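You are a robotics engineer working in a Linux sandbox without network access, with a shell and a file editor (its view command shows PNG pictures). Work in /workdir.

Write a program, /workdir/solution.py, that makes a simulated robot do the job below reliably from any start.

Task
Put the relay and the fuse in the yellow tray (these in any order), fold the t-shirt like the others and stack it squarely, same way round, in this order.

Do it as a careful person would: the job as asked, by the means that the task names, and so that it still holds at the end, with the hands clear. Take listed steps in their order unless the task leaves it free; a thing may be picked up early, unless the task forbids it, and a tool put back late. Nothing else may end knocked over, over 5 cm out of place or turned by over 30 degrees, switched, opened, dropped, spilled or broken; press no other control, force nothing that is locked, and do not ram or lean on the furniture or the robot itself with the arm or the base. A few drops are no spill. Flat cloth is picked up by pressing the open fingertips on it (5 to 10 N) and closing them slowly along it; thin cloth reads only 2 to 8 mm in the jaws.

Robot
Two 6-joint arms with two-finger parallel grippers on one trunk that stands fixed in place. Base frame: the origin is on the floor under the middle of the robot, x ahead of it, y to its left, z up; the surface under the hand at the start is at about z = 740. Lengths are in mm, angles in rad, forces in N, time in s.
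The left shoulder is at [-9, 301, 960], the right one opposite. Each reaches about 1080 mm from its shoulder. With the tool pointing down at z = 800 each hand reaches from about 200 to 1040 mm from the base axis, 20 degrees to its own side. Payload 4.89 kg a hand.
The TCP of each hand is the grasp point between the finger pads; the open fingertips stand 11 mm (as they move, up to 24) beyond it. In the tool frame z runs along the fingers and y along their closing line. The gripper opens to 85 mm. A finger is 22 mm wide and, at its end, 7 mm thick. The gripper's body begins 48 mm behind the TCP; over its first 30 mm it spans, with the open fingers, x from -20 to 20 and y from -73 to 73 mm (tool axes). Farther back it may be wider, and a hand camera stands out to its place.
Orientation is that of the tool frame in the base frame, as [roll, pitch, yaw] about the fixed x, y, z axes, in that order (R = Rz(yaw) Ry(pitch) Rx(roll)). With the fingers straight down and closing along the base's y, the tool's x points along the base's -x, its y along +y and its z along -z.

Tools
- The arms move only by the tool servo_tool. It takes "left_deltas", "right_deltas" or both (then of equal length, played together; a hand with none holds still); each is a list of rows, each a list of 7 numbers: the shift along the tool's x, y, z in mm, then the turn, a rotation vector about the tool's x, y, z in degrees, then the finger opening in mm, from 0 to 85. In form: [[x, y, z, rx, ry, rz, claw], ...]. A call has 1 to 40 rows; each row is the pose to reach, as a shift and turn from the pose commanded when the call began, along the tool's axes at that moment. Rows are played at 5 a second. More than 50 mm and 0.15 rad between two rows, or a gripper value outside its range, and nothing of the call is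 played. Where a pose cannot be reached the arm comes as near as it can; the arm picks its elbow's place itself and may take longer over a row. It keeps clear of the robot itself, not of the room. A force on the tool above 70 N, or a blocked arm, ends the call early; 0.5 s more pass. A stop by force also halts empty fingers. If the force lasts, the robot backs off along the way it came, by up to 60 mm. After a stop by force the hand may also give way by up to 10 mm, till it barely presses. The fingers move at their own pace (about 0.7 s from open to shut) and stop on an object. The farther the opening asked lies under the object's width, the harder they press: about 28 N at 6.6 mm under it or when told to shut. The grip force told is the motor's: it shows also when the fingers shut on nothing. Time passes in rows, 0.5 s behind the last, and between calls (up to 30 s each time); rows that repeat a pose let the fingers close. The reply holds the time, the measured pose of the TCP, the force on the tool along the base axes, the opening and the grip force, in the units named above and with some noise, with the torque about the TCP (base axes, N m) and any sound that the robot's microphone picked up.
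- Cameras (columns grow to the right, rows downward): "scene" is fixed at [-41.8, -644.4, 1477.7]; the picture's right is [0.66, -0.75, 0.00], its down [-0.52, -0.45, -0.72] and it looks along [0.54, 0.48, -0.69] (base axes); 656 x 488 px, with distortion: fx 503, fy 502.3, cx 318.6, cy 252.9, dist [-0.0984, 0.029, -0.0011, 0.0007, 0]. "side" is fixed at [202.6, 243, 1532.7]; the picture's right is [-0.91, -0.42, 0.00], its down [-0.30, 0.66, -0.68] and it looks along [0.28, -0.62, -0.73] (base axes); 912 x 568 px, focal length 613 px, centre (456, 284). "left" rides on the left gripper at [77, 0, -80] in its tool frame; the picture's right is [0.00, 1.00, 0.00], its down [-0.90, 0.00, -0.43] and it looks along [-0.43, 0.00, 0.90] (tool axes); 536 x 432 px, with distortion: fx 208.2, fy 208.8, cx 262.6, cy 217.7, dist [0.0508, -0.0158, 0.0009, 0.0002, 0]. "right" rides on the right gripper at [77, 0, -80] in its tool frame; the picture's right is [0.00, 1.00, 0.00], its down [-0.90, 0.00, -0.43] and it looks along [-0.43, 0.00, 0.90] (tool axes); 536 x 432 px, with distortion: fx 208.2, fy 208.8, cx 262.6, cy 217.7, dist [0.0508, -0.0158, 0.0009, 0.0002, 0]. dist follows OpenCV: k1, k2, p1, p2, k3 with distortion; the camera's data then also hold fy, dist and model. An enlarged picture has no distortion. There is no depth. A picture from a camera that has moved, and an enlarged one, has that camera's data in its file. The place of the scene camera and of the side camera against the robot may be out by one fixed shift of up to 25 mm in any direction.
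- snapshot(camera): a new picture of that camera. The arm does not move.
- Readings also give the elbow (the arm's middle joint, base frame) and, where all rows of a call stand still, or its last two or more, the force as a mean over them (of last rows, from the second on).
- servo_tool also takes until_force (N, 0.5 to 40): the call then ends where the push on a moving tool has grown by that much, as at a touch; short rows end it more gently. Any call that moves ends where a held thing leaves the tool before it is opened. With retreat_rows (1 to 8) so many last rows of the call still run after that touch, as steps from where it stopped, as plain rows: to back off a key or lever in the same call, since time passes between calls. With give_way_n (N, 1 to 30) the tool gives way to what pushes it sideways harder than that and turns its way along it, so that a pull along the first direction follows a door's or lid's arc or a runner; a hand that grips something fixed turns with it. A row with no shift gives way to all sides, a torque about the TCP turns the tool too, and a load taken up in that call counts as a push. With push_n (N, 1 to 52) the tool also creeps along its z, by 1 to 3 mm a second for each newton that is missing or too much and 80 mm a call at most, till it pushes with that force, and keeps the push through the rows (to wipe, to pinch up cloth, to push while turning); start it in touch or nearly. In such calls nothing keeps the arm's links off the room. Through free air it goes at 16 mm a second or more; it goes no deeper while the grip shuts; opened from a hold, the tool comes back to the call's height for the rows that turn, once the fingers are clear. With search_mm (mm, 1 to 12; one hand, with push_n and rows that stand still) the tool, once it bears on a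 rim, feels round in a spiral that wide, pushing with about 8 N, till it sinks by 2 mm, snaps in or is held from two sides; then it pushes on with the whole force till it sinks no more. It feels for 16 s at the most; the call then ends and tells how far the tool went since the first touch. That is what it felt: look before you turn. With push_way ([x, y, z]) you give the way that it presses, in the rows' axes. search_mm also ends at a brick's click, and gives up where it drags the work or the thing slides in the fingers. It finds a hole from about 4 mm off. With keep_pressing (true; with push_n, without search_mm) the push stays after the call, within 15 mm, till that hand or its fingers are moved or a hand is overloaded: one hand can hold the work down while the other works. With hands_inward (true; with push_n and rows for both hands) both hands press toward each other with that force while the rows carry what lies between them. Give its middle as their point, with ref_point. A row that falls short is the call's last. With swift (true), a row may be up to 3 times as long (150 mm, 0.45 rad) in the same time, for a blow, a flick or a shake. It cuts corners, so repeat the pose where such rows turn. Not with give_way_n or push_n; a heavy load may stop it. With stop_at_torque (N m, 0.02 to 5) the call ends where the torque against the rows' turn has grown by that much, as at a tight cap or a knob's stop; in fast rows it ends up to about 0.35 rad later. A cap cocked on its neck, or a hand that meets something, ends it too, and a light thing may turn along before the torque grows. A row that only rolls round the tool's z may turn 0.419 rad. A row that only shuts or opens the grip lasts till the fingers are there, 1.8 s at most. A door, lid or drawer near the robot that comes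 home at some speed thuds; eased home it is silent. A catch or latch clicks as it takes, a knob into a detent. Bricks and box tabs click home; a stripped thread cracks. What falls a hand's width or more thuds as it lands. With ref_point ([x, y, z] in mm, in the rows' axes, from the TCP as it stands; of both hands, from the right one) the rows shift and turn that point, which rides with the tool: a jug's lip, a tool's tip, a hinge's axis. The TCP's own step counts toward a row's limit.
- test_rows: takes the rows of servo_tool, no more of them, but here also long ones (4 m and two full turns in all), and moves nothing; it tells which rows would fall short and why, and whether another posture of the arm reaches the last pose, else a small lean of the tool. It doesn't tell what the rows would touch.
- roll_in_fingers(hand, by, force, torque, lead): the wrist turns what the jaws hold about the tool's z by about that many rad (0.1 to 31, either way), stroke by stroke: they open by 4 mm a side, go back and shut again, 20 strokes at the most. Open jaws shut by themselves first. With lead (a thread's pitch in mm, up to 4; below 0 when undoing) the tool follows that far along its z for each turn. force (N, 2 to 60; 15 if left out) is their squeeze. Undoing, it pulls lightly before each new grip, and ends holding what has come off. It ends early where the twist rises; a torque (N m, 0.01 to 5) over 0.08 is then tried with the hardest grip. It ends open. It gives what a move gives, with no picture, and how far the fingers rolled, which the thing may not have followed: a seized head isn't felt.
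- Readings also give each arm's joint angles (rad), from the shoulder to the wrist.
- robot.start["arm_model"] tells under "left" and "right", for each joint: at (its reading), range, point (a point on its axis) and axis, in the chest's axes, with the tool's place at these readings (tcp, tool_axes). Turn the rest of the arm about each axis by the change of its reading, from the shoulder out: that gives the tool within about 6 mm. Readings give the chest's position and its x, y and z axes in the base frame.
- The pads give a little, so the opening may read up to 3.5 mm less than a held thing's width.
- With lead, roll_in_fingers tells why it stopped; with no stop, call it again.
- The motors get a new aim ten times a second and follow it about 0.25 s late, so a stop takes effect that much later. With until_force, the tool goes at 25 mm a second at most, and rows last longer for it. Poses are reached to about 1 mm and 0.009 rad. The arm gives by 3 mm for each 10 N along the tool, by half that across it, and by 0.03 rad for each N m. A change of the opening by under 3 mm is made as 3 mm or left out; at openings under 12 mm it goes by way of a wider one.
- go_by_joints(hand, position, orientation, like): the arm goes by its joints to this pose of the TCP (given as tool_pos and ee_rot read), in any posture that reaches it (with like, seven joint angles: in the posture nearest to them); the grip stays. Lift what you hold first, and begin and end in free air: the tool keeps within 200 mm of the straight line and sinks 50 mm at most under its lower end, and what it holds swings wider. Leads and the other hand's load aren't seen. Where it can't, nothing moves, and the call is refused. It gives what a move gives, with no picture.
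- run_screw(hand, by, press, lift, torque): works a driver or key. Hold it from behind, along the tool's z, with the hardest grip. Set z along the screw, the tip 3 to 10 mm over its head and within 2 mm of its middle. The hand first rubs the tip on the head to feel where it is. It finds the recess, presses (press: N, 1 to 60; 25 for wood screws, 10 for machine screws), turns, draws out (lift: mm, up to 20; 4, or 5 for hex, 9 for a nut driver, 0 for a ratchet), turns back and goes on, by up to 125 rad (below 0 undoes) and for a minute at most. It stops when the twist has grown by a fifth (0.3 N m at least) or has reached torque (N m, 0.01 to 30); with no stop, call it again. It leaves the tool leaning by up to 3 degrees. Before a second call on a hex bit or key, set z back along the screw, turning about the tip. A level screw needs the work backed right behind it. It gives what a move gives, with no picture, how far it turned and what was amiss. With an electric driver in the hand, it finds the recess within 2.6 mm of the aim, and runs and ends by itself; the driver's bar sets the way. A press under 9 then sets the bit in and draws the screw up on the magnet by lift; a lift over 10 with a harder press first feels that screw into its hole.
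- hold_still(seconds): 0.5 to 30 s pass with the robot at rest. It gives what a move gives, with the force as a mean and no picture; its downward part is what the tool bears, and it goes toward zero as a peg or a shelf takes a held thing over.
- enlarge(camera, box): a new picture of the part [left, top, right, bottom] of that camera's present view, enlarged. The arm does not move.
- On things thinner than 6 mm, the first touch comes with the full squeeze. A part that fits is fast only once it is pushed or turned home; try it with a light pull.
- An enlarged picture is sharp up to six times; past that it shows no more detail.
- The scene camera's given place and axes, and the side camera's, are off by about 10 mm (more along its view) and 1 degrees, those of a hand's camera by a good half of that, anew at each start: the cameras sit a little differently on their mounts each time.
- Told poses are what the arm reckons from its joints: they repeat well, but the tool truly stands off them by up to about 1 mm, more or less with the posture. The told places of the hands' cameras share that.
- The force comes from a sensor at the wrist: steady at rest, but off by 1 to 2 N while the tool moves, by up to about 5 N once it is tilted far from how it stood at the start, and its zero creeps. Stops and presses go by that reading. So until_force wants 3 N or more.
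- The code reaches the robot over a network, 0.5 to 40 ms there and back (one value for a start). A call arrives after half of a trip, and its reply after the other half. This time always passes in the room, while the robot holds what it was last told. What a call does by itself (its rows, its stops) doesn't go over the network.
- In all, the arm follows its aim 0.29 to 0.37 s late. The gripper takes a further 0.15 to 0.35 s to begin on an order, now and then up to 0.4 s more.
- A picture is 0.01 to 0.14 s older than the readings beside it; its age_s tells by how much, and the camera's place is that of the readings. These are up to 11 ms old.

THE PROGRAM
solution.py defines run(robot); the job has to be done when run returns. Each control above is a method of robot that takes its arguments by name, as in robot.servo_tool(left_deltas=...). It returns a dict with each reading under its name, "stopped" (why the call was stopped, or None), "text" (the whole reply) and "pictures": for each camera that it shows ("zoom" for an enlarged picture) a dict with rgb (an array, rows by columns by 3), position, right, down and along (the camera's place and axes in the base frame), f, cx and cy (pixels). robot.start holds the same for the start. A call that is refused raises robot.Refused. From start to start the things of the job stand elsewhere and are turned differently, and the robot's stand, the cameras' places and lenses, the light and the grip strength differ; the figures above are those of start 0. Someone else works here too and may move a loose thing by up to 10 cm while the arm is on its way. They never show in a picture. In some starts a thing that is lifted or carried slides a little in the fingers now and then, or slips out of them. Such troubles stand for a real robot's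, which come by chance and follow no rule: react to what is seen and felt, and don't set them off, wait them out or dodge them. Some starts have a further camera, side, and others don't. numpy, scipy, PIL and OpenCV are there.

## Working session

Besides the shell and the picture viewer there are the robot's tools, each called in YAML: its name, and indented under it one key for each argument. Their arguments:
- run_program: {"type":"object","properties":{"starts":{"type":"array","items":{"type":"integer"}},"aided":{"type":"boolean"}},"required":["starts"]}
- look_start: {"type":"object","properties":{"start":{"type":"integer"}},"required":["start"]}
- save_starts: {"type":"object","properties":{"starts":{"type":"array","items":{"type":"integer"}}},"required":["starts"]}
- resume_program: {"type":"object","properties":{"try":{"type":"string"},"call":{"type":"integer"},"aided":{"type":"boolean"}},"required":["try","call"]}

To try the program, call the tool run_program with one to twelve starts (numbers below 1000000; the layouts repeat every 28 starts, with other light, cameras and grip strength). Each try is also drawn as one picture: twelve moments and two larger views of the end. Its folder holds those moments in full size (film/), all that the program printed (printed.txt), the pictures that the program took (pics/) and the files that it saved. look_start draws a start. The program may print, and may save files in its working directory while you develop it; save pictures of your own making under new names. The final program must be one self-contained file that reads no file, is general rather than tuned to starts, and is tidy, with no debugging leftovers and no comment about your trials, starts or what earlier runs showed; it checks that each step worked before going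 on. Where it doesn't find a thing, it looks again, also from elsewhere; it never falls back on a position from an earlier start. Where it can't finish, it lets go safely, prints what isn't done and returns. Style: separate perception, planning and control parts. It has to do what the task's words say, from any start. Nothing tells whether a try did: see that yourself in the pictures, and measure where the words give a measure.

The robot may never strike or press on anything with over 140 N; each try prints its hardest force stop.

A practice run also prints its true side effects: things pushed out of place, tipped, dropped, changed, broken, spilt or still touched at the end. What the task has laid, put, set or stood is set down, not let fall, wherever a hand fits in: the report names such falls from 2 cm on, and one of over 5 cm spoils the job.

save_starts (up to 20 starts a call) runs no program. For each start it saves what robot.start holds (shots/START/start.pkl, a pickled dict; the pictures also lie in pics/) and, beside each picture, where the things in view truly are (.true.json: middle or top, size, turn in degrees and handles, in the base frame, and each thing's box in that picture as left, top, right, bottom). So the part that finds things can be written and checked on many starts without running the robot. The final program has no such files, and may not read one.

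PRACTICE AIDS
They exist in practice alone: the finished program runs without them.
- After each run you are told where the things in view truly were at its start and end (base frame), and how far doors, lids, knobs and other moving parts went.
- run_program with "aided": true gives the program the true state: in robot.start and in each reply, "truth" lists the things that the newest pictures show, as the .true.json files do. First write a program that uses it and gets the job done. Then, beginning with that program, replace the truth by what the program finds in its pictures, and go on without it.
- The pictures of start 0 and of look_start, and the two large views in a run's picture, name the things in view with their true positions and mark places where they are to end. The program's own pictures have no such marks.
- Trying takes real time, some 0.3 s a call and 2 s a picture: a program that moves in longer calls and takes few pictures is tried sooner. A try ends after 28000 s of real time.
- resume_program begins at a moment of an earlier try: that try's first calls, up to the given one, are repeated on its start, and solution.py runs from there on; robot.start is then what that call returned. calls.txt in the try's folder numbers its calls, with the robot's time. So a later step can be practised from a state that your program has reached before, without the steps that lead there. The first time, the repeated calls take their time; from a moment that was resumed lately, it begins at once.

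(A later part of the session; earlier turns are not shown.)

run_program:
  starts: [0,1,2,3,4,5,6,7,8,9,10,11]
  aided: true

```text
start 0: the program ran to its end; ended at 44 s after 60 calls; force stops 0; side effects: none; picture: runs/011_start0/film.png
truly, at the start (base frame, mm): relay middle [383.0, -77.0, 758.0], turned -53.0 degrees; yellow tray top [540.0, -45.0, 744.0], turned -90.0 degrees; fuse middle [370.0, -205.0, 765.0], turned -26.0 degrees; orange t-shirt middle [533.0, -529.0, 785.0], its own corners (two of the hem, then the upper outer ends) [[536.0, -517.0, 795.0], [447.0, -535.0, 741.0], [512.0, -513.0, 741.0], [527.0, -654.0, 741.0]], the middle of its top edge [526.0, -567.0, 744.0], 13% lying open; yellow tray middle [540.0, -45.0, 755.0], turned -90.0 degrees; black plug middle [465.0, 193.0, 746.0], turned -90.0 degrees; wire reel middle [850.0, -15.0, 763.0], turned -90.0 degrees; blue plug middle [425.0, 205.0, 746.0], turned -90.0 degrees; link knob middle [582.0, 330.0, 830.0], turned to -45.0 degrees (shut -45.0, open 45.0); brown plug middle [385.0, 205.0, 746.0], turned -90.0 degrees; green plug middle [345.0, 193.0, 746.0], turned -90.0 degrees
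truly, at the end (base frame, mm): relay middle [383.0, -77.0, 758.0], turned -53.0 degrees; yellow tray top [540.0, -45.0, 744.0], turned -90.0 degrees; fuse middle [370.0, -205.0, 765.0], turned -26.0 degrees; orange t-shirt middle [533.0, -529.0, 785.0], its own corners (two of the hem, then the upper outer ends) [[536.0, -517.0, 795.0], [447.0, -535.0, 741.0], [512.0, -513.0, 741.0], [527.0, -654.0, 741.0]], the middle of its top edge [526.0, -567.0, 744.0], 13% lying open; yellow tray middle [540.0, -45.0, 755.0], turned -90.0 degrees; black plug middle [465.0, 193.0, 746.0], turned -90.0 degrees; blue plug middle [425.0, 205.0, 746.0], turned -90.0 degrees; wire reel middle [850.0, -15.0, 763.0], turned -90.0 degrees; brown plug middle [385.0, 205.0, 746.0], turned -90.0 degrees; green plug middle [345.0, 193.0, 746.0], turned -90.0 degrees; link knob middle [582.0, 330.0, 830.0], turned to -45.0 degrees (shut -45.0, open 45.0); grey plug middle [305.0, 181.0, 746.0], turned -90.0 degrees
truly, parts that move: link knob turns from -45 (shut) to 45 (open) degrees: -45 at the start, -45 to -45 on the way, -45 at the end
Trying again: the relay is no longer where it was.
Trying again: the relay is no longer where it was.
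Trying again: the relay is no longer where it was.
Trying again: the relay is no longer where it was.
Trying again: the relay is no longer where it was.
Trying again: the relay is no longer where it was.
Trying again: the relay is no longer where it was.
Trying again: the relay is no longer where it was.

start 1: the program ran to its end; ended at 45 s after 63 calls; force stops 0; side effects: none; picture: runs/011_start1/film.png
truly, at the start (base frame, mm): relay middle [390.0, -70.0, 758.0], turned 150.0 degrees; yellow tray top [540.0, -45.0, 744.0], turned -90.0 degrees; fuse middle [502.0, -245.0, 765.0], turned -29.0 degrees; orange t-shirt middle [562.0, -547.0, 785.0], its own corners (two of the hem, then the upper outer ends) [[562.0, -535.0, 795.0], [481.0, -577.0, 741.0], [537.0, -538.0, 741.0], [592.0, -669.0, 741.0]], the middle of its top edge [567.0, -585.0, 744.0], 13% lying open; yellow tray middle [540.0, -45.0, 755.0], turned -90.0 degrees; folded orange t-shirt middle [490.0, -885.0, 769.0], turned -95.0 degrees
truly, at the end (base frame, mm): relay middle [390.0, -70.0, 758.0], turned 150.0 degrees; yellow tray top [540.0, -45.0, 744.0], turned -90.0 degrees; fuse middle [502.0, -245.0, 765.0], turned -29.0 degrees; orange t-shirt middle [562.0, -547.0, 785.0], its own corners (two of the hem, then the upper outer ends) [[562.0, -535.0, 795.0], [481.0, -577.0, 741.0], [537.0, -538.0, 741.0], [592.0, -669.0, 741.0]], the middle of its top edge [567.0, -585.0, 744.0], 13% lying open; yellow tray middle [540.0, -45.0, 755.0], turned -90.0 degrees; black plug middle [465.0, 193.0, 746.0], turned -90.0 degrees; blue plug middle [425.0, 205.0, 746.0], turned -90.0 degrees; wire reel middle [850.0, -15.0, 763.0], turned -90.0 degrees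; brown plug middle [385.0, 205.0, 746.0], turned -90.0 degrees; green plug middle [345.0, 193.0, 746.0], turned -90.0 degrees; link knob middle [582.0, 330.0, 830.0], turned to -45.0 degrees (shut -45.0, open 45.0); grey plug middle [305.0, 181.0, 746.0], turned -90.0 degrees
truly, parts that move: link knob turns from -45 (shut) to 45 (open) degrees: -45 at the start, -45 to -45 on the way, -45 at the end
Trying again: the relay is no longer where it was.
Trying again: the relay is no longer where it was.
Trying again: the relay is no longer where it was.
Trying again: the relay is no longer where it was.
Trying again: the relay is no longer where it was.
Trying again: the relay is no longer where it was.
Trying again: the relay is no longer where it was.
Trying again: the relay is no longer where it was.

start 2: the program ran to its end; ended at 28 s after 29 calls; force stops 0; side effects: none; picture: runs/011_start2/film.png
truly, at the start (base frame, mm): relay middle [602.0, 146.0, 758.0], turned 168.0 degrees; yellow tray top [790.0, 205.0, 744.0], turned -90.0 degrees; fuse middle [657.0, -46.0, 765.0], turned -28.0 degrees; orange t-shirt middle [885.0, -199.0, 785.0], its own corners (two of the hem, then the upper outer ends) [[889.0, -188.0, 795.0], [798.0, -194.0, 741.0], [865.0, -180.0, 741.0], [862.0, -323.0, 741.0]], the middle of its top edge [873.0, -236.0, 744.0], 13% lying open; yellow tray middle [790.0, 205.0, 755.0], turned -90.0 degrees; grey plug middle [555.0, 431.0, 746.0], turned -90.0 degrees; green plug middle [595.0, 443.0, 746.0], turned -90.0 degrees; brown plug middle [635.0, 455.0, 746.0], turned -90.0 degrees; black plug middle [715.0, 443.0, 746.0], turned -90.0 degrees; blue plug middle [675.0, 455.0, 746.0], turned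 -90.0 degrees
truly, at the end (base frame, mm): relay middle [829.0, 204.0, 762.0], turned 179.0 degrees; yellow tray top [790.0, 205.0, 744.0], turned -90.0 degrees; fuse middle [657.0, -46.0, 765.0], turned -28.0 degrees; orange t-shirt middle [885.0, -199.0, 785.0], its own corners (two of the hem, then the upper outer ends) [[889.0, -188.0, 795.0], [798.0, -194.0, 741.0], [865.0, -180.0, 741.0], [862.0, -323.0, 741.0]], the middle of its top edge [873.0, -236.0, 744.0], 13% lying open
truly, parts that move: link knob turns from -45 (shut) to 45 (open) degrees: -45 at the start, -45 to -45 on the way, -45 at the end

start 3: the program ran to its end; ended at 77 s after 102 calls; force stops 0; side effects: none; picture: runs/011_start3/film.png
truly, at the start (base frame, mm): relay middle [652.0, 81.0, 758.0], turned -57.0 degrees; yellow tray top [890.0, 255.0, 744.0], turned -90.0 degrees; fuse middle [642.0, 184.0, 765.0], turned -98.0 degrees; orange t-shirt middle [956.0, -98.0, 785.0], its own corners (two of the hem, then the upper outer ends) [[954.0, -86.0, 795.0], [876.0, -132.0, 741.0], [930.0, -90.0, 741.0], [991.0, -218.0, 741.0]], the middle of its top edge [962.0, -136.0, 744.0], 13% lying open; grey plug middle [655.0, 481.0, 746.0], turned -90.0 degrees
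truly, at the end (base frame, mm): relay middle [652.0, 81.0, 758.0], turned -57.0 degrees; yellow tray top [890.0, 255.0, 744.0], turned -90.0 degrees; fuse middle [642.0, 184.0, 765.0], turned -98.0 degrees; orange t-shirt middle [956.0, -98.0, 785.0], its own corners (two of the hem, then the upper outer ends) [[954.0, -86.0, 795.0], [876.0, -132.0, 741.0], [930.0, -90.0, 741.0], [991.0, -218.0, 741.0]], the middle of its top edge [962.0, -136.0, 744.0], 13% lying open; yellow tray middle [890.0, 255.0, 755.0], turned -90.0 degrees; black plug middle [815.0, 493.0, 746.0], turned -90.0 degrees; blue plug middle [775.0, 505.0, 746.0], turned -90.0 degrees; brown plug middle [735.0, 505.0, 746.0], turned -90.0 degrees; green plug middle [695.0, 493.0, 746.0], turned -90.0 degrees; wire reel middle [1200.0, 285.0, 763.0], turned -90.0 degrees; grey plug middle [655.0, 481.0, 746.0], turned -90.0 degrees; link knob middle [932.0, 630.0, 830.0], turned to -45.0 degrees (shut -45.0, open 45.0)
truly, parts that move: link knob turns from -45 (shut) to 45 (open) degrees: -45 at the start, -45 to -45 on the way, -45 at the end
Trying again: the relay is no longer where it was.
Trying again: the relay is no longer where it was.
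Trying again: the relay is no longer where it was.
Trying again: the relay is no longer where it was.
Trying again: the relay is no longer where it was.
Trying again: the relay is no longer where it was.
Trying again: the relay is no longer where it was.
Trying again: the relay is no longer where it was.

start 4: the program ran to its end; ended at 31 s after 38 calls; force stops 0; side effects: none; picture: runs/011_start4/film.png
truly, at the start (base frame, mm): relay middle [396.0, 43.0, 758.0], turned -90.0 degrees; yellow tray top [481.0, 185.0, 744.0], turned 95.0 degrees; fuse middle [353.0, -103.0, 765.0], turned 104.0 degrees; orange t-shirt middle [611.0, -171.0, 785.0], its own corners (two of the hem, then the upper outer ends) [[606.0, -160.0, 795.0], [546.0, -228.0, 741.0], [584.0, -171.0, 741.0], [682.0, -275.0, 741.0]], the middle of its top edge [629.0, -206.0, 744.0], 13% lying open; yellow tray middle [481.0, 185.0, 755.0], turned 95.0 degrees
truly, at the end (base frame, mm): relay middle [396.0, 43.0, 758.0], turned -90.0 degrees; yellow tray top [481.0, 185.0, 744.0], turned 95.0 degrees; fuse middle [353.0, -103.0, 765.0], turned 104.0 degrees; orange t-shirt middle [611.0, -171.0, 785.0], its own corners (two of the hem, then the upper outer ends) [[606.0, -160.0, 795.0], [546.0, -228.0, 741.0], [584.0, -171.0, 741.0], [682.0, -275.0, 741.0]], the middle of its top edge [629.0, -206.0, 744.0], 13% lying open; yellow tray middle [481.0, 185.0, 755.0], turned 95.0 degrees; black plug middle [515.0, 443.0, 746.0], turned -90.0 degrees; blue plug middle [475.0, 455.0, 746.0], turned -90.0 degrees; green plug middle [395.0, 443.0, 746.0], turned -90.0 degrees; brown plug middle [435.0, 455.0, 746.0], turned -90.0 degrees; grey plug middle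 [355.0, 431.0, 746.0], turned -90.0 degrees
Trying again: the relay is no longer where it was.
Trying again: the relay is no longer where it was.
Trying again: the relay is no longer where it was.
Trying again: the relay is no longer where it was.
Trying again: the relay is no longer where it was.
Trying again: the relay is no longer where it was.
Trying again: the relay is no longer where it was.
Trying again: the relay is no longer where it was.

start 5: the program ran to its end; ended at 28 s after 29 calls; force stops 0; side effects: none; picture: runs/011_start5/film.png
truly, at the start (base frame, mm): relay middle [418.0, 399.0, 758.0], turned 98.0 degrees; yellow tray top [416.0, 224.0, 744.0], turned 46.0 degrees; fuse middle [263.0, 252.0, 765.0], turned 157.0 degrees; orange t-shirt middle [618.0, -68.0, 785.0], its own corners (two of the hem, then the upper outer ends) [[619.0, -56.0, 795.0], [533.0, -83.0, 741.0], [595.0, -54.0, 741.0], [626.0, -193.0, 741.0]], the middle of its top edge [616.0, -107.0, 744.0], 13% lying open; link knob middle [582.0, 730.0, 830.0], turned to -45.0 degrees (shut -45.0, open 45.0); black plug middle [465.0, 593.0, 746.0], turned -90.0 degrees; blue plug middle [425.0, 605.0, 746.0], turned -90.0 degrees; brown plug middle [385.0, 605.0, 746.0], turned -90.0 degrees; green plug middle [345.0, 593.0, 746.0], turned -90.0 degrees; grey plug middle [305.0, 581.0, 746.0], turned -90.0 degrees
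truly, at the end (base frame, mm): relay middle [444.0, 197.0, 762.0], turned 46.0 degrees; yellow tray top [416.0, 224.0, 744.0], turned 45.0 degrees; fuse middle [263.0, 252.0, 765.0], turned 157.0 degrees; orange t-shirt middle [618.0, -68.0, 785.0], its own corners (two of the hem, then the upper outer ends) [[619.0, -56.0, 795.0], [533.0, -83.0, 741.0], [595.0, -54.0, 741.0], [626.0, -193.0, 741.0]], the middle of its top edge [616.0, -107.0, 744.0], 13% lying open
truly, parts that move: link knob turns from -45 (shut) to 45 (open) degrees: -45 at the start, -45 to -45 on the way, -45 at the end

start 6: the program ran to its end; ended at 33 s after 29 calls; force stops 0; side effects: none; picture: runs/011_start6/film.png
truly, at the start (base frame, mm): relay middle [239.0, 64.0, 758.0], turned -3.0 degrees; yellow tray top [490.0, 205.0, 744.0], turned -90.0 degrees; fuse middle [478.0, 36.0, 765.0], turned -135.0 degrees; orange t-shirt middle [570.0, -234.0, 785.0], its own corners (two of the hem, then the upper outer ends) [[572.0, -222.0, 795.0], [484.0, -240.0, 741.0], [548.0, -218.0, 741.0], [564.0, -359.0, 741.0]], the middle of its top edge [563.0, -272.0, 744.0], 13% lying open; yellow tray middle [490.0, 205.0, 755.0], turned -90.0 degrees; wire reel middle [800.0, 235.0, 763.0], turned -90.0 degrees
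truly, at the end (base frame, mm): relay middle [521.0, 208.0, 762.0], turned 0.0 degrees; yellow tray top [490.0, 205.0, 744.0], turned -90.0 degrees; fuse middle [478.0, 36.0, 765.0], turned -135.0 degrees; orange t-shirt middle [570.0, -234.0, 785.0], its own corners (two of the hem, then the upper outer ends) [[572.0, -222.0, 795.0], [484.0, -240.0, 741.0], [548.0, -218.0, 741.0], [564.0, -359.0, 741.0]], the middle of its top edge [563.0, -272.0, 744.0], 13% lying open
truly, parts that move: link knob turns from -45 (shut) to 45 (open) degrees: -45 at the start, -45 to -45 on the way, -45 at the end

start 7: the program ran to its end; ended at 30 s after 29 calls; force stops 0; side effects: none; picture: runs/011_start7/film.png
truly, at the start (base frame, mm): relay middle [476.0, 233.0, 758.0], turned -109.0 degrees; yellow tray top [690.0, 205.0, 744.0], turned -90.0 degrees; fuse middle [518.0, -92.0, 765.0], turned -135.0 degrees; orange t-shirt middle [754.0, -235.0, 785.0], its own corners (two of the hem, then the upper outer ends) [[756.0, -223.0, 795.0], [669.0, -249.0, 741.0], [731.0, -221.0, 741.0], [760.0, -360.0, 741.0]], the middle of its top edge [751.0, -273.0, 744.0], 13% lying open; yellow tray middle [690.0, 205.0, 755.0], turned -90.0 degrees; folded orange t-shirt middle [667.0, -635.0, 769.0], turned -91.0 degrees; folded orange t-shirt middle [684.0, -633.0, 749.0], turned -94.0 degrees
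truly, at the end (base frame, mm): relay middle [728.0, 204.0, 762.0], turned 179.0 degrees; yellow tray top [690.0, 205.0, 744.0], turned -90.0 degrees; fuse middle [518.0, -92.0, 765.0], turned -135.0 degrees; orange t-shirt middle [754.0, -235.0, 785.0], its own corners (two of the hem, then the upper outer ends) [[756.0, -223.0, 795.0], [669.0, -249.0, 741.0], [731.0, -221.0, 741.0], [760.0, -360.0, 741.0]], the middle of its top edge [751.0, -273.0, 744.0], 13% lying open
truly, parts that move: link knob turns from -45 (shut) to 45 (open) degrees: -45 at the start, -45 to -45 on the way, -45 at the end

start 8: the program ran to its end; ended at 43 s after 54 calls; force stops 0; side effects: none; picture: runs/011_start8/film.png
truly, at the start (base frame, mm): relay middle [580.0, 264.0, 758.0], turned -17.0 degrees; yellow tray top [550.0, 429.0, 744.0], turned 88.0 degrees; fuse middle [433.0, 370.0, 765.0], turned 85.0 degrees; orange t-shirt middle [746.0, 93.0, 785.0], its own corners (two of the hem, then the upper outer ends) [[741.0, 104.0, 795.0], [678.0, 40.0, 741.0], [719.0, 94.0, 741.0], [811.0, -14.0, 741.0]], the middle of its top edge [762.0, 58.0, 744.0], 13% lying open; yellow tray middle [550.0, 429.0, 755.0], turned 88.0 degrees; grey plug middle [455.0, 731.0, 746.0], turned -90.0 degrees; green plug middle [495.0, 743.0, 746.0], turned -90.0 degrees; brown plug middle [535.0, 755.0, 746.0], turned -90.0 degrees; blue plug middle [575.0, 755.0, 746.0], turned -90.0 degrees; black plug middle [615.0, 743.0, 746.0], turned -90.0 degrees; link knob middle [732.0, 880.0, 830.0], turned to -45.0 degrees (shut -45.0, open 45.0)
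truly, at the end (base frame, mm): relay middle [580.0, 264.0, 758.0], turned -17.0 degrees; yellow tray top [550.0, 429.0, 744.0], turned 88.0 degrees; fuse middle [433.0, 370.0, 765.0], turned 85.0 degrees; orange t-shirt middle [746.0, 93.0, 785.0], its own corners (two of the hem, then the upper outer ends) [[741.0, 104.0, 795.0], [678.0, 40.0, 741.0], [719.0, 94.0, 741.0], [811.0, -14.0, 741.0]], the middle of its top edge [762.0, 58.0, 744.0], 13% lying open; yellow tray middle [550.0, 429.0, 755.0], turned 88.0 degrees; grey plug middle [455.0, 731.0, 746.0], turned -90.0 degrees; green plug middle [495.0, 743.0, 746.0], turned -90.0 degrees; black plug middle [615.0, 743.0, 746.0], turned -90.0 degrees; brown plug middle [535.0, 755.0, 746.0], turned -90.0 degrees; blue plug middle [575.0, 755.0, 746.0], turned -90.0 degrees
truly, parts that move: link knob turns from -45 (shut) to 45 (open) degrees: -45 at the start, -45 to -45 on the way, -45 at the end
Trying again: the relay is no longer where it was.
Trying again: the relay is no longer where it was.
Trying again: the relay is no longer where it was.
Trying again: the relay is no longer where it was.
Trying again: the relay is no longer where it was.
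Trying again: the relay is no longer where it was.
Trying again: the relay is no longer where it was.
Trying again: the relay is no longer where it was.

start 9: the program ran to its end; ended at 60 s after 54 calls; force stops 0; side effects: none; picture: runs/011_start9/film.png
truly, at the start (base frame, mm): relay middle [662.0, -80.0, 758.0], turned 82.0 degrees; yellow tray top [745.0, 166.0, 744.0], turned 6.0 degrees; fuse middle [596.0, 100.0, 765.0], turned 51.0 degrees; orange t-shirt middle [826.0, -227.0, 785.0], its own corners (two of the hem, then the upper outer ends) [[824.0, -215.0, 795.0], [748.0, -264.0, 741.0], [800.0, -220.0, 741.0], [866.0, -346.0, 741.0]], the middle of its top edge [834.0, -265.0, 744.0], 13% lying open; yellow tray middle [745.0, 166.0, 755.0], turned 6.0 degrees; grey plug middle [605.0, 481.0, 746.0], turned -90.0 degrees; green plug middle [645.0, 493.0, 746.0], turned -90.0 degrees; brown plug middle [685.0, 505.0, 746.0], turned -90.0 degrees
truly, at the end (base frame, mm): relay middle [662.0, -80.0, 758.0], turned 82.0 degrees; yellow tray top [745.0, 166.0, 744.0], turned 6.0 degrees; fuse middle [596.0, 100.0, 765.0], turned 51.0 degrees; orange t-shirt middle [826.0, -227.0, 785.0], its own corners (two of the hem, then the upper outer ends) [[824.0, -215.0, 795.0], [748.0, -264.0, 741.0], [800.0, -220.0, 741.0], [866.0, -346.0, 741.0]], the middle of its top edge [834.0, -265.0, 744.0], 13% lying open; yellow tray middle [745.0, 166.0, 755.0], turned 6.0 degrees; black plug middle [765.0, 493.0, 746.0], turned -90.0 degrees; blue plug middle [725.0, 505.0, 746.0], turned -90.0 degrees
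Trying again: the relay is no longer where it was.
Trying again: the relay is no longer where it was.
Trying again: the relay is no longer where it was.
Trying again: the relay is no longer where it was.
Trying again: the relay is no longer where it was.
Trying again: the relay is no longer where it was.
Trying again: the relay is no longer where it was.
Trying again: the relay is no longer where it was.

start 10: the program ran to its end; ended at 30 s after 29 calls; force stops 0; side effects: none; picture: runs/011_start10/film.png
truly, at the start (base frame, mm): relay middle [434.0, -175.0, 758.0], turned -73.0 degrees; yellow tray top [690.0, -195.0, 744.0], turned -90.0 degrees; fuse middle [575.0, -114.0, 765.0], turned 175.0 degrees; orange t-shirt middle [752.0, -612.0, 785.0], its own corners (two of the hem, then the upper outer ends) [[749.0, -600.0, 795.0], [676.0, -654.0, 741.0], [725.0, -607.0, 741.0], [798.0, -729.0, 741.0]], the middle of its top edge [761.0, -649.0, 744.0], 13% lying open; grey plug middle [455.0, 31.0, 746.0], turned -90.0 degrees; green plug middle [495.0, 43.0, 746.0], turned -90.0 degrees; brown plug middle [535.0, 55.0, 746.0], turned -90.0 degrees; blue plug middle [575.0, 55.0, 746.0], turned -90.0 degrees; black plug middle [615.0, 43.0, 746.0], turned -90.0 degrees; link knob middle [732.0, 180.0, 830.0], turned to -45.0 degrees (shut -45.0, open 45.0); yellow tray middle [690.0, -195.0, 755.0], turned -90.0 degrees
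truly, at the end (base frame, mm): relay middle [727.0, -195.0, 762.0], turned -89.0 degrees; yellow tray top [690.0, -195.0, 744.0], turned -90.0 degrees; fuse middle [575.0, -114.0, 765.0], turned 175.0 degrees; orange t-shirt middle [752.0, -612.0, 785.0], its own corners (two of the hem, then the upper outer ends) [[749.0, -600.0, 795.0], [676.0, -654.0, 741.0], [725.0, -607.0, 741.0], [798.0, -729.0, 741.0]], the middle of its top edge [761.0, -649.0, 744.0], 13% lying open
truly, parts that move: link knob turns from -45 (shut) to 45 (open) degrees: -45 at the start, -45 to -45 on the way, -45 at the end

start 11: the program ran to its end; ended at 42 s after 54 calls; force stops 0; side effects: none; picture: runs/011_start11/film.png
truly, at the start (base frame, mm): relay middle [727.0, -333.0, 758.0], turned -29.0 degrees; yellow tray top [790.0, -195.0, 744.0], turned -90.0 degrees; fuse middle [557.0, -388.0, 765.0], turned 175.0 degrees; orange t-shirt middle [860.0, -689.0, 785.0], its own corners (two of the hem, then the upper outer ends) [[860.0, -677.0, 795.0], [775.0, -707.0, 741.0], [836.0, -676.0, 741.0], [872.0, -814.0, 741.0]], the middle of its top edge [859.0, -728.0, 744.0], 13% lying open; grey plug middle [555.0, 31.0, 746.0], turned -90.0 degrees; green plug middle [595.0, 43.0, 746.0], turned -90.0 degrees; brown plug middle [635.0, 55.0, 746.0], turned -90.0 degrees; blue plug middle [675.0, 55.0, 746.0], turned -90.0 degrees; black plug middle [715.0, 43.0, 746.0], turned -90.0 degrees
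truly, at the end (base frame, mm): relay middle [727.0, -333.0, 758.0], turned -29.0 degrees; yellow tray top [790.0, -195.0, 744.0], turned -90.0 degrees; fuse middle [557.0, -388.0, 765.0], turned 175.0 degrees; orange t-shirt middle [860.0, -689.0, 785.0], its own corners (two of the hem, then the upper outer ends) [[860.0, -677.0, 795.0], [775.0, -707.0, 741.0], [836.0, -676.0, 741.0], [872.0, -814.0, 741.0]], the middle of its top edge [859.0, -728.0, 744.0], 13% lying open; yellow tray middle [790.0, -195.0, 755.0], turned -90.0 degrees; black plug middle [715.0, 43.0, 746.0], turned -90.0 degrees; blue plug middle [675.0, 55.0, 746.0], turned -90.0 degrees; wire reel middle [1100.0, -165.0, 763.0], turned -90.0 degrees; brown plug middle [635.0, 55.0, 746.0], turned -90.0 degrees; green plug middle [595.0, 43.0, 746.0], turned -90.0 degrees; link knob middle [832.0, 180.0, 830.0], turned to -45.0 degrees (shut -45.0, open 45.0); grey plug middle [555.0, 31.0, 746.0], turned -90.0 degrees
truly, parts that move: link knob turns from -45 (shut) to 45 (open) degrees: -45 at the start, -45 to -45 on the way, -45 at the end
Trying again: the relay is no longer where it was.
Trying again: the relay is no longer where it was.
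Trying again: the relay is no longer where it was.
Trying again: the relay is no longer where it was.
Trying again: the relay is no longer where it was.
Trying again: the relay is no longer where it was.
Trying again: the relay is no longer where it was.
Trying again: the relay is no longer where it was.
```

```bash
cd /workdir; ls; ls runs; wc -l src/*.py; cat src/a_head.py src/b_see.py
```

```text
dev
pics
runs
shots
sim
solution.py
src
start0
view
003_start7
004_start0
004_start10
004_start11
004_start12
004_start13
004_start15
004_start17
004_start2
004_start20
004_start3
004_start5
004_start8
005_start18
005_start20
005_start22
005_start24
005_start6
005_start7
006_start18
006_start20
006_start22
006_start24
006_start6
006_start7
007_start20
007_start22
007_start6
008_start6
009_start20
010_start16
010_start18
010_start22
010_start23
010_start24
010_start6
011_start0
011_start1
011_start10
011_start11
011_start2
011_start3
011_start4
011_start5
011_start6
011_start7
011_start8
011_start9
   54 src/a_head.py
  223 src/b_see.py
  156 src/c_kin.py
   42 src/d_plan.py
  111 src/e_ctl.py
  184 src/f_job.py
  179 src/x5.py
  201 src/x6.py
   34 src/y1.py
 1184 total
"""Puts the relay and the fuse in the tray, then folds the T-shirt and stacks it on the pile."""
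import itertools
from collections import namedtuple

import cv2
import numpy as np
from scipy import ndimage
from scipy.optimize import minimize
from scipy.spatial.transform import Rotation

# Lengths are in mm, angles in degrees, forces in N, all in the base frame.
TABLE = 740.0
PILE_TOP = TABLE + 39
PACKET = (372.0, 286.0)
HANDS = ('left', 'right')
SIDE = {'left': 1, 'right': -1}
OTHER = {'left': 'right', 'right': 'left'}
UP = np.array([0.0, 0.0, 1.0])
norm = np.linalg.norm


class Trouble(Exception):
    """A step did not work out."""


def vec(*values):
    return np.array(values, float)


def unit(v):
    return v / np.maximum(norm(v, axis=-1, keepdims=True), 1e-9)


def way(angle):
    """Level unit vector at an angle from the x axis."""
    return vec(np.cos(np.radians(angle)), np.sin(np.radians(angle)))


def angle_of(v):
    return np.degrees(np.arctan2(v[..., 1], v[..., 0]))


def wrap(angle, period=360.0):
    return (angle + period / 2) % period - period / 2


def across(v):
    """A level vector turned a quarter turn to the left."""
    return vec(-v[1], v[0])


def at(xy, z):
    return vec(xy[0], xy[1], z)



# ======================================================================================
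# Perception: pictures and things
# ======================================================================================
UNKNOWN, MAT, CLOTH, YELLOW, RED, PALE = range(6)
MAT_COLOUR = vec(110, 145, 185)
# Outline of an open fingertip in its hand's camera (across and down, per unit of depth), and its depth.
FINGER = np.array([[0.496, 0.251], [0.46, 0.203], [0.39, 0.203], [0.363, 0.316], [0.37, 0.357], [0.415, 0.459]])
FINGER_DEPTH = 112.0


def sample(image, u, v, mode=cv2.INTER_LINEAR):
    """The image at the given columns and rows, in an array of any shape."""
    flat = np.zeros((2, -(-u.size // 1024) * 1024), np.float32)
    flat[:, :u.size] = u.ravel(), v.ravel()
    values = cv2.remap(image, flat[0].reshape(-1, 1024), flat[1].reshape(-1, 1024), mode)
    return values.reshape(flat.shape[1], -1)[:u.size].reshape(u.shape + image.shape[2:])


def along_outline(corners, step, closed=True):
    """Evenly spaced points on a polygon, with the normals that point to the right of its course."""
    points, normals = [], []
    for a, b in zip(corners, np.roll(corners, -1, 0) if closed else corners[1:]):
        count = max(1, int(round(norm(b - a) / step)))
        points.append(a + np.outer((np.arange(count) + 0.5) / count, b - a))
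        normals.append(np.tile(-across(unit(b - a)), (count, 1)))
    return np.vstack(points), np.vstack(normals)


def polish(cost, guess, steps):
    """The nearest minimum of a cost."""
    simplex = guess + np.vstack([0 * steps, np.diag(steps)])
    return minimize(cost, guess, method='Nelder-Mead', options=dict(initial_simplex=simplex, xatol=0.2, fatol=1e-3)).x


def disc(radius):
    return cv2.getStructuringElement(cv2.MORPH_ELLIPSE, (2 * int(radius) + 1,) * 2)


def grown(mask, radius):
    return (cv2.dilate if radius > 0 else cv2.erode)(mask.astype(np.uint8), disc(abs(radius))) > 0


def blobs(mask, least):
    """The connected parts of a mask that have at least so many pixels, largest first."""
    count, labels, stats, _ = cv2.connectedComponentsWithStats(mask.astype(np.uint8))
    order = sorted(range(1, count), key=lambda i: -stats[i, cv2.CC_STAT_AREA])
    return [labels == i for i in order if stats[i, cv2.CC_STAT_AREA] >= least]


class View:
    """One picture: where its pixels look and what kind of surface each shows."""

    def __init__(self, picture, mount=(0.0, 0.0, 0.0, 0.0)):
        self.axes = np.array([picture[k] for k in ('right', 'down', 'along')], float)
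        self.position = vec(*picture['position']) + vec(*mount[:3]) @ self.axes
        self.axes = Rotation.from_rotvec([0, 0, -mount[3]]).as_matrix() @ self.axes
        self.lens = np.array([[picture['f'], 0, picture['cx']],
                              [0, picture.get('fy', picture['f']), picture['cy']], [0, 0, 1]])
        self.dist = vec(*picture.get('dist', np.zeros(5)))
        rgb = cv2.GaussianBlur(np.asarray(picture['rgb'], np.float32), (0, 0), 0.6)
        blue = (rgb[..., 2] > 1.15 * rgb[..., 0]) & (rgb[..., 2] > 70)
        self.rgb = rgb * (MAT_COLOUR / np.median(rgb[blue], 0) if blue.mean() > 0.03 else np.ones(3)).astype('f4')
        hue, sat, self.value = cv2.split(cv2.cvtColor(self.rgb / 255, cv2.COLOR_RGB2HSV))
        hue, lit = (hue + 90) % 360 - 90, self.value > 0.2
        self.kind = np.select([(hue > 190) & (hue < 235) & (sat > 0.24) & (self.value > 0.3),
                               (hue > 9) & (hue < 29) & (sat > 0.42) & lit,
                               (hue > 40) & (hue < 70) & (sat > 0.5) & lit,
                               (hue > -30) & (hue < 5) & (sat > 0.38) & lit,
                               (sat <= 0.24) & (self.value > 0.55)], [MAT, CLOTH, YELLOW, RED, PALE]).astype(np.uint8)

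    def pixels(self, x, y):
        k1, k2, p1, p2, k3 = self.dist.tolist()
        r2 = np.minimum(x * x + y * y, 4.0)
        bulge = 1 + r2 * (k1 + r2 * (k2 + r2 * k3))
        return ((x * bulge + 2 * p1 * x * y + p2 * (r2 + 2 * x * x)) * self.lens[0, 0] + self.lens[0, 2],
                (y * bulge + 2 * p2 * x * y + p1 * (r2 + 2 * y * y)) * self.lens[1, 1] + self.lens[1, 2])

    def project(self, xy, z):
        local = (xy - self.position[:2]) @ self.axes[:, :2].T + np.multiply.outer(z - self.position[2], self.axes[:, 2])
        depth = np.maximum(local[..., 2], 1e-3)
        return self.pixels(np.clip(local[..., 0] / depth, -9, 9), np.clip(local[..., 1] / depth, -9, 9))

    def kinds(self, xy, z):
        return sample(self.kind, *self.project(xy, z), cv2.INTER_NEAREST)

    def rays(self, mask):
        pixels = np.argwhere(mask)[:, None, ::-1].astype(np.float64)
        flat = cv2.undistortPoints(np.ascontiguousarray(pixels), self.lens, self.dist)[:, 0]
        return np.c_[flat, np.ones(len(flat))] @ self.axes

    def on_level(self, mask, z):
        """Where the marked pixels meet a level plane."""
        rays = self.rays(mask)
        return self.position[:2] + rays[:, :2] * (z - self.position[2]) / np.minimum(rays[:, 2:], -0.05)

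    def mount_error(self):
        """Shift and roll of a hand's camera, from where its open fingertips show; None if unclear."""
        steps = np.arange(-0.11, 0.11, 0.002)
        shifts = np.stack(np.meshgrid(steps, steps), -1).reshape(-1, 1, 2)
        found = []
        for side in (-1, 1):
            points, normals = (a * (side, 1) for a in along_outline(FINGER, 0.012, closed=False))
            dark, light = (sample(self.value, *self.pixels(*np.moveaxis(points + shifts + s * normals, -1, 0)))
                           for s in (0.008, -0.008))
            score = np.tanh((light - dark) / 0.2).mean(1) - 0.5 * dark.mean(1)
            if score.max() < 0.45:
                return None
            found.append(shifts[score > score.max() - 0.02].mean((0, 1)))
        middle, spread = (found[0] + found[1]) / 2, (found[1] - found[0]) / 0.8
        shift = FINGER_DEPTH * vec(-middle[0] - 0.28 * spread[1], 0.28 * spread[0] - middle[1], spread[0])
        return np.r_[shift, -spread[1]]


class Patch(namedtuple('Patch', 'centre angle length width')):
    """A rectangle on the table; its length runs along its angle."""

    def local(self, xy):
        return (xy - self.centre) @ np.array([way(self.angle), way(self.angle + 90)]).T

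    def point(self, ahead, left):
        return self.centre + ahead * way(self.angle) + left * way(self.angle + 90)

    def outside(self, xy):
        """How far points lie outside of it; negative inside."""
        return (abs(self.local(xy)) - vec(self.length, self.width) / 2).max(-1)

    def corners(self):
        return np.array([self.point(a * self.length / 2, b * self.width / 2)
                         for a, b in ((1, -1), (1, 1), (-1, 1), (-1, -1))])

    @staticmethod
    def around(points):
        centre, (a, b), angle = cv2.minAreaRect(points.astype(np.float32))
        return Patch(vec(*centre), wrap(angle + 90 * (b > a), 180), max(a, b), min(a, b))


class Chart:
    """A level grid over a part of the table."""

    def __init__(self, low, high, step):
        self.low, self.step = vec(*low), step
        self.xy = np.stack(np.meshgrid(*(np.arange(a, b, step) for a, b in zip(low, high)), indexing='ij'), -1)

    def read(self, image, xy, mode=cv2.INTER_NEAREST):
        cells = (xy - self.low) / self.step
        return sample(image, cells[..., 1], cells[..., 0], mode)

    def outline(self, mask):
        """The outer border of a mask, counter-clockwise."""
        found = cv2.findContours(mask.astype(np.uint8), cv2.RETR_EXTERNAL, cv2.CHAIN_APPROX_NONE)[0]
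        return self.low + self.step * max(found, key=len)[:, 0, ::-1]


def find_mat(views):
    """The blue mat, whose edges run along the base's axes."""
    chart = Chart((0, -1700), (1600, 1100), 5.0)
    parts = blobs(grown(grown(np.any([v.kinds(chart.xy, TABLE) == MAT for v in views], 0), -2), 5), 6000)
    if not parts:
        return None
    rows, columns = (np.flatnonzero(n > 0.25 * n.max())[[0, -1]] for n in (parts[0].sum(1), parts[0].sum(0)))
    low, high = chart.xy[rows[0] + 3, columns[0] + 3], chart.xy[rows[1] - 3, columns[1] - 3]
    return Patch((low + high) / 2, 0.0, *(high - low))


def find_tray(views, mat):
    """The tray's rim, from the view that shows it best."""
    found = []
    for view in views:
        for part in blobs(view.kind == YELLOW, 300)[:3]:
            rim = Patch.around(view.on_level(part, TABLE + 27))
            cut = part[[0, -1]].any() or part[:, [0, -1]].any()
            if not cut and mat.outside(rim.centre) < 120 and 145 < rim.length < 215 and 110 < rim.width < 175:
                found.append((norm(view.position[:2] - rim.centre), rim))
    return min(found, key=lambda f: f[0])[1] if found else None


def find_parts(view, name, mat):
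    """Outlines of all that may be the relay or the fuse, best first."""
    kind = view.kind
    pale = cv2.morphologyEx((kind == PALE).astype(np.uint8), cv2.MORPH_OPEN, disc(1)) > 0
    seeds = kind == RED if name == 'relay' else pale
    found = []
    for part in blobs(grown(grown(seeds, 2), -2), 14)[:40]:
        if part.sum() > 9000 or part[[0, -1]].any() or part[:, [0, -1]].any():
            continue
        hull = cv2.convexHull(np.ascontiguousarray(np.argwhere(part)[:, ::-1]).astype(np.int32))
        part = cv2.fillConvexPoly(np.zeros(kind.shape, np.uint8), hull, 1) > 0
        points = view.on_level(part, TABLE + (19 if name == 'relay' else 23))
        box = Patch.around(points)._replace(centre=points.mean(0))
        if mat.outside(box.centre) > 60 or not (13 < box.width < 55 and box.length < 95):
            continue
        ring = grown(part, 2 + 0.12 * np.sqrt(part.sum())) & ~grown(part, 1)
        capped = (view.value[ring] < 0.38).mean()
        other = (kind[grown(part, 2)] == RED).mean() if name == 'fuse' else (kind[ring] == CLOTH).mean() / 4
        flaw = 3 * capped + 4 * other + abs(box.width - (31 if name == 'relay' else 23)) / 20
        flaw += 0.5 * (1 - np.isin(kind[ring], (MAT, YELLOW)).mean())
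        if flaw < 1.2:
            found.append((flaw, box))
    return [box for _, box in sorted(found, key=lambda f: f[0])]


def find_pile(views, mat):
    """The folded shirts: the rectangle that has cloth inside and mat around it."""
    chart = Chart(mat.centre - vec(mat.length, mat.width) / 2 - 60, mat.centre + vec(mat.length, mat.width) / 2 + 60, 3.0)
    kinds = [v.kinds(chart.xy, PILE_TOP) for v in views]
    bare = np.any([k == MAT for k in kinds], 0)
    cloth = np.any([k == CLOTH for k in kinds], 0) & ~bare & (mat.outside(chart.xy) < 20)
    depth = ndimage.distance_transform_edt(cloth) * chart.step
    if depth.max() < 0.4 * PACKET[1]:
        return None
    field = cv2.GaussianBlur(cloth.astype('f4') - bare, (0, 0), 2.0)

    def misfit(p):
        points, normals = along_outline(Patch(p[:2], p[2], *PACKET).corners(), 12.0)
        return (chart.read(field, points + 7 * normals, cv2.INTER_LINEAR)
                - chart.read(field, points - 7 * normals, cv2.INTER_LINEAR)).mean()

    seeds = chart.xy[depth > 0.85 * depth.max()]
    tries = [np.r_[xy, a] for xy in seeds[::len(seeds) // 25 + 1] for a in range(-90, 90, 10)]
    best = min((polish(misfit, p, vec(10, 10, 3)) for p in sorted(tries, key=misfit)[:4]), key=misfit)
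    return Patch(best[:2], best[2], *PACKET) if misfit(best) < -0.8 else None
```

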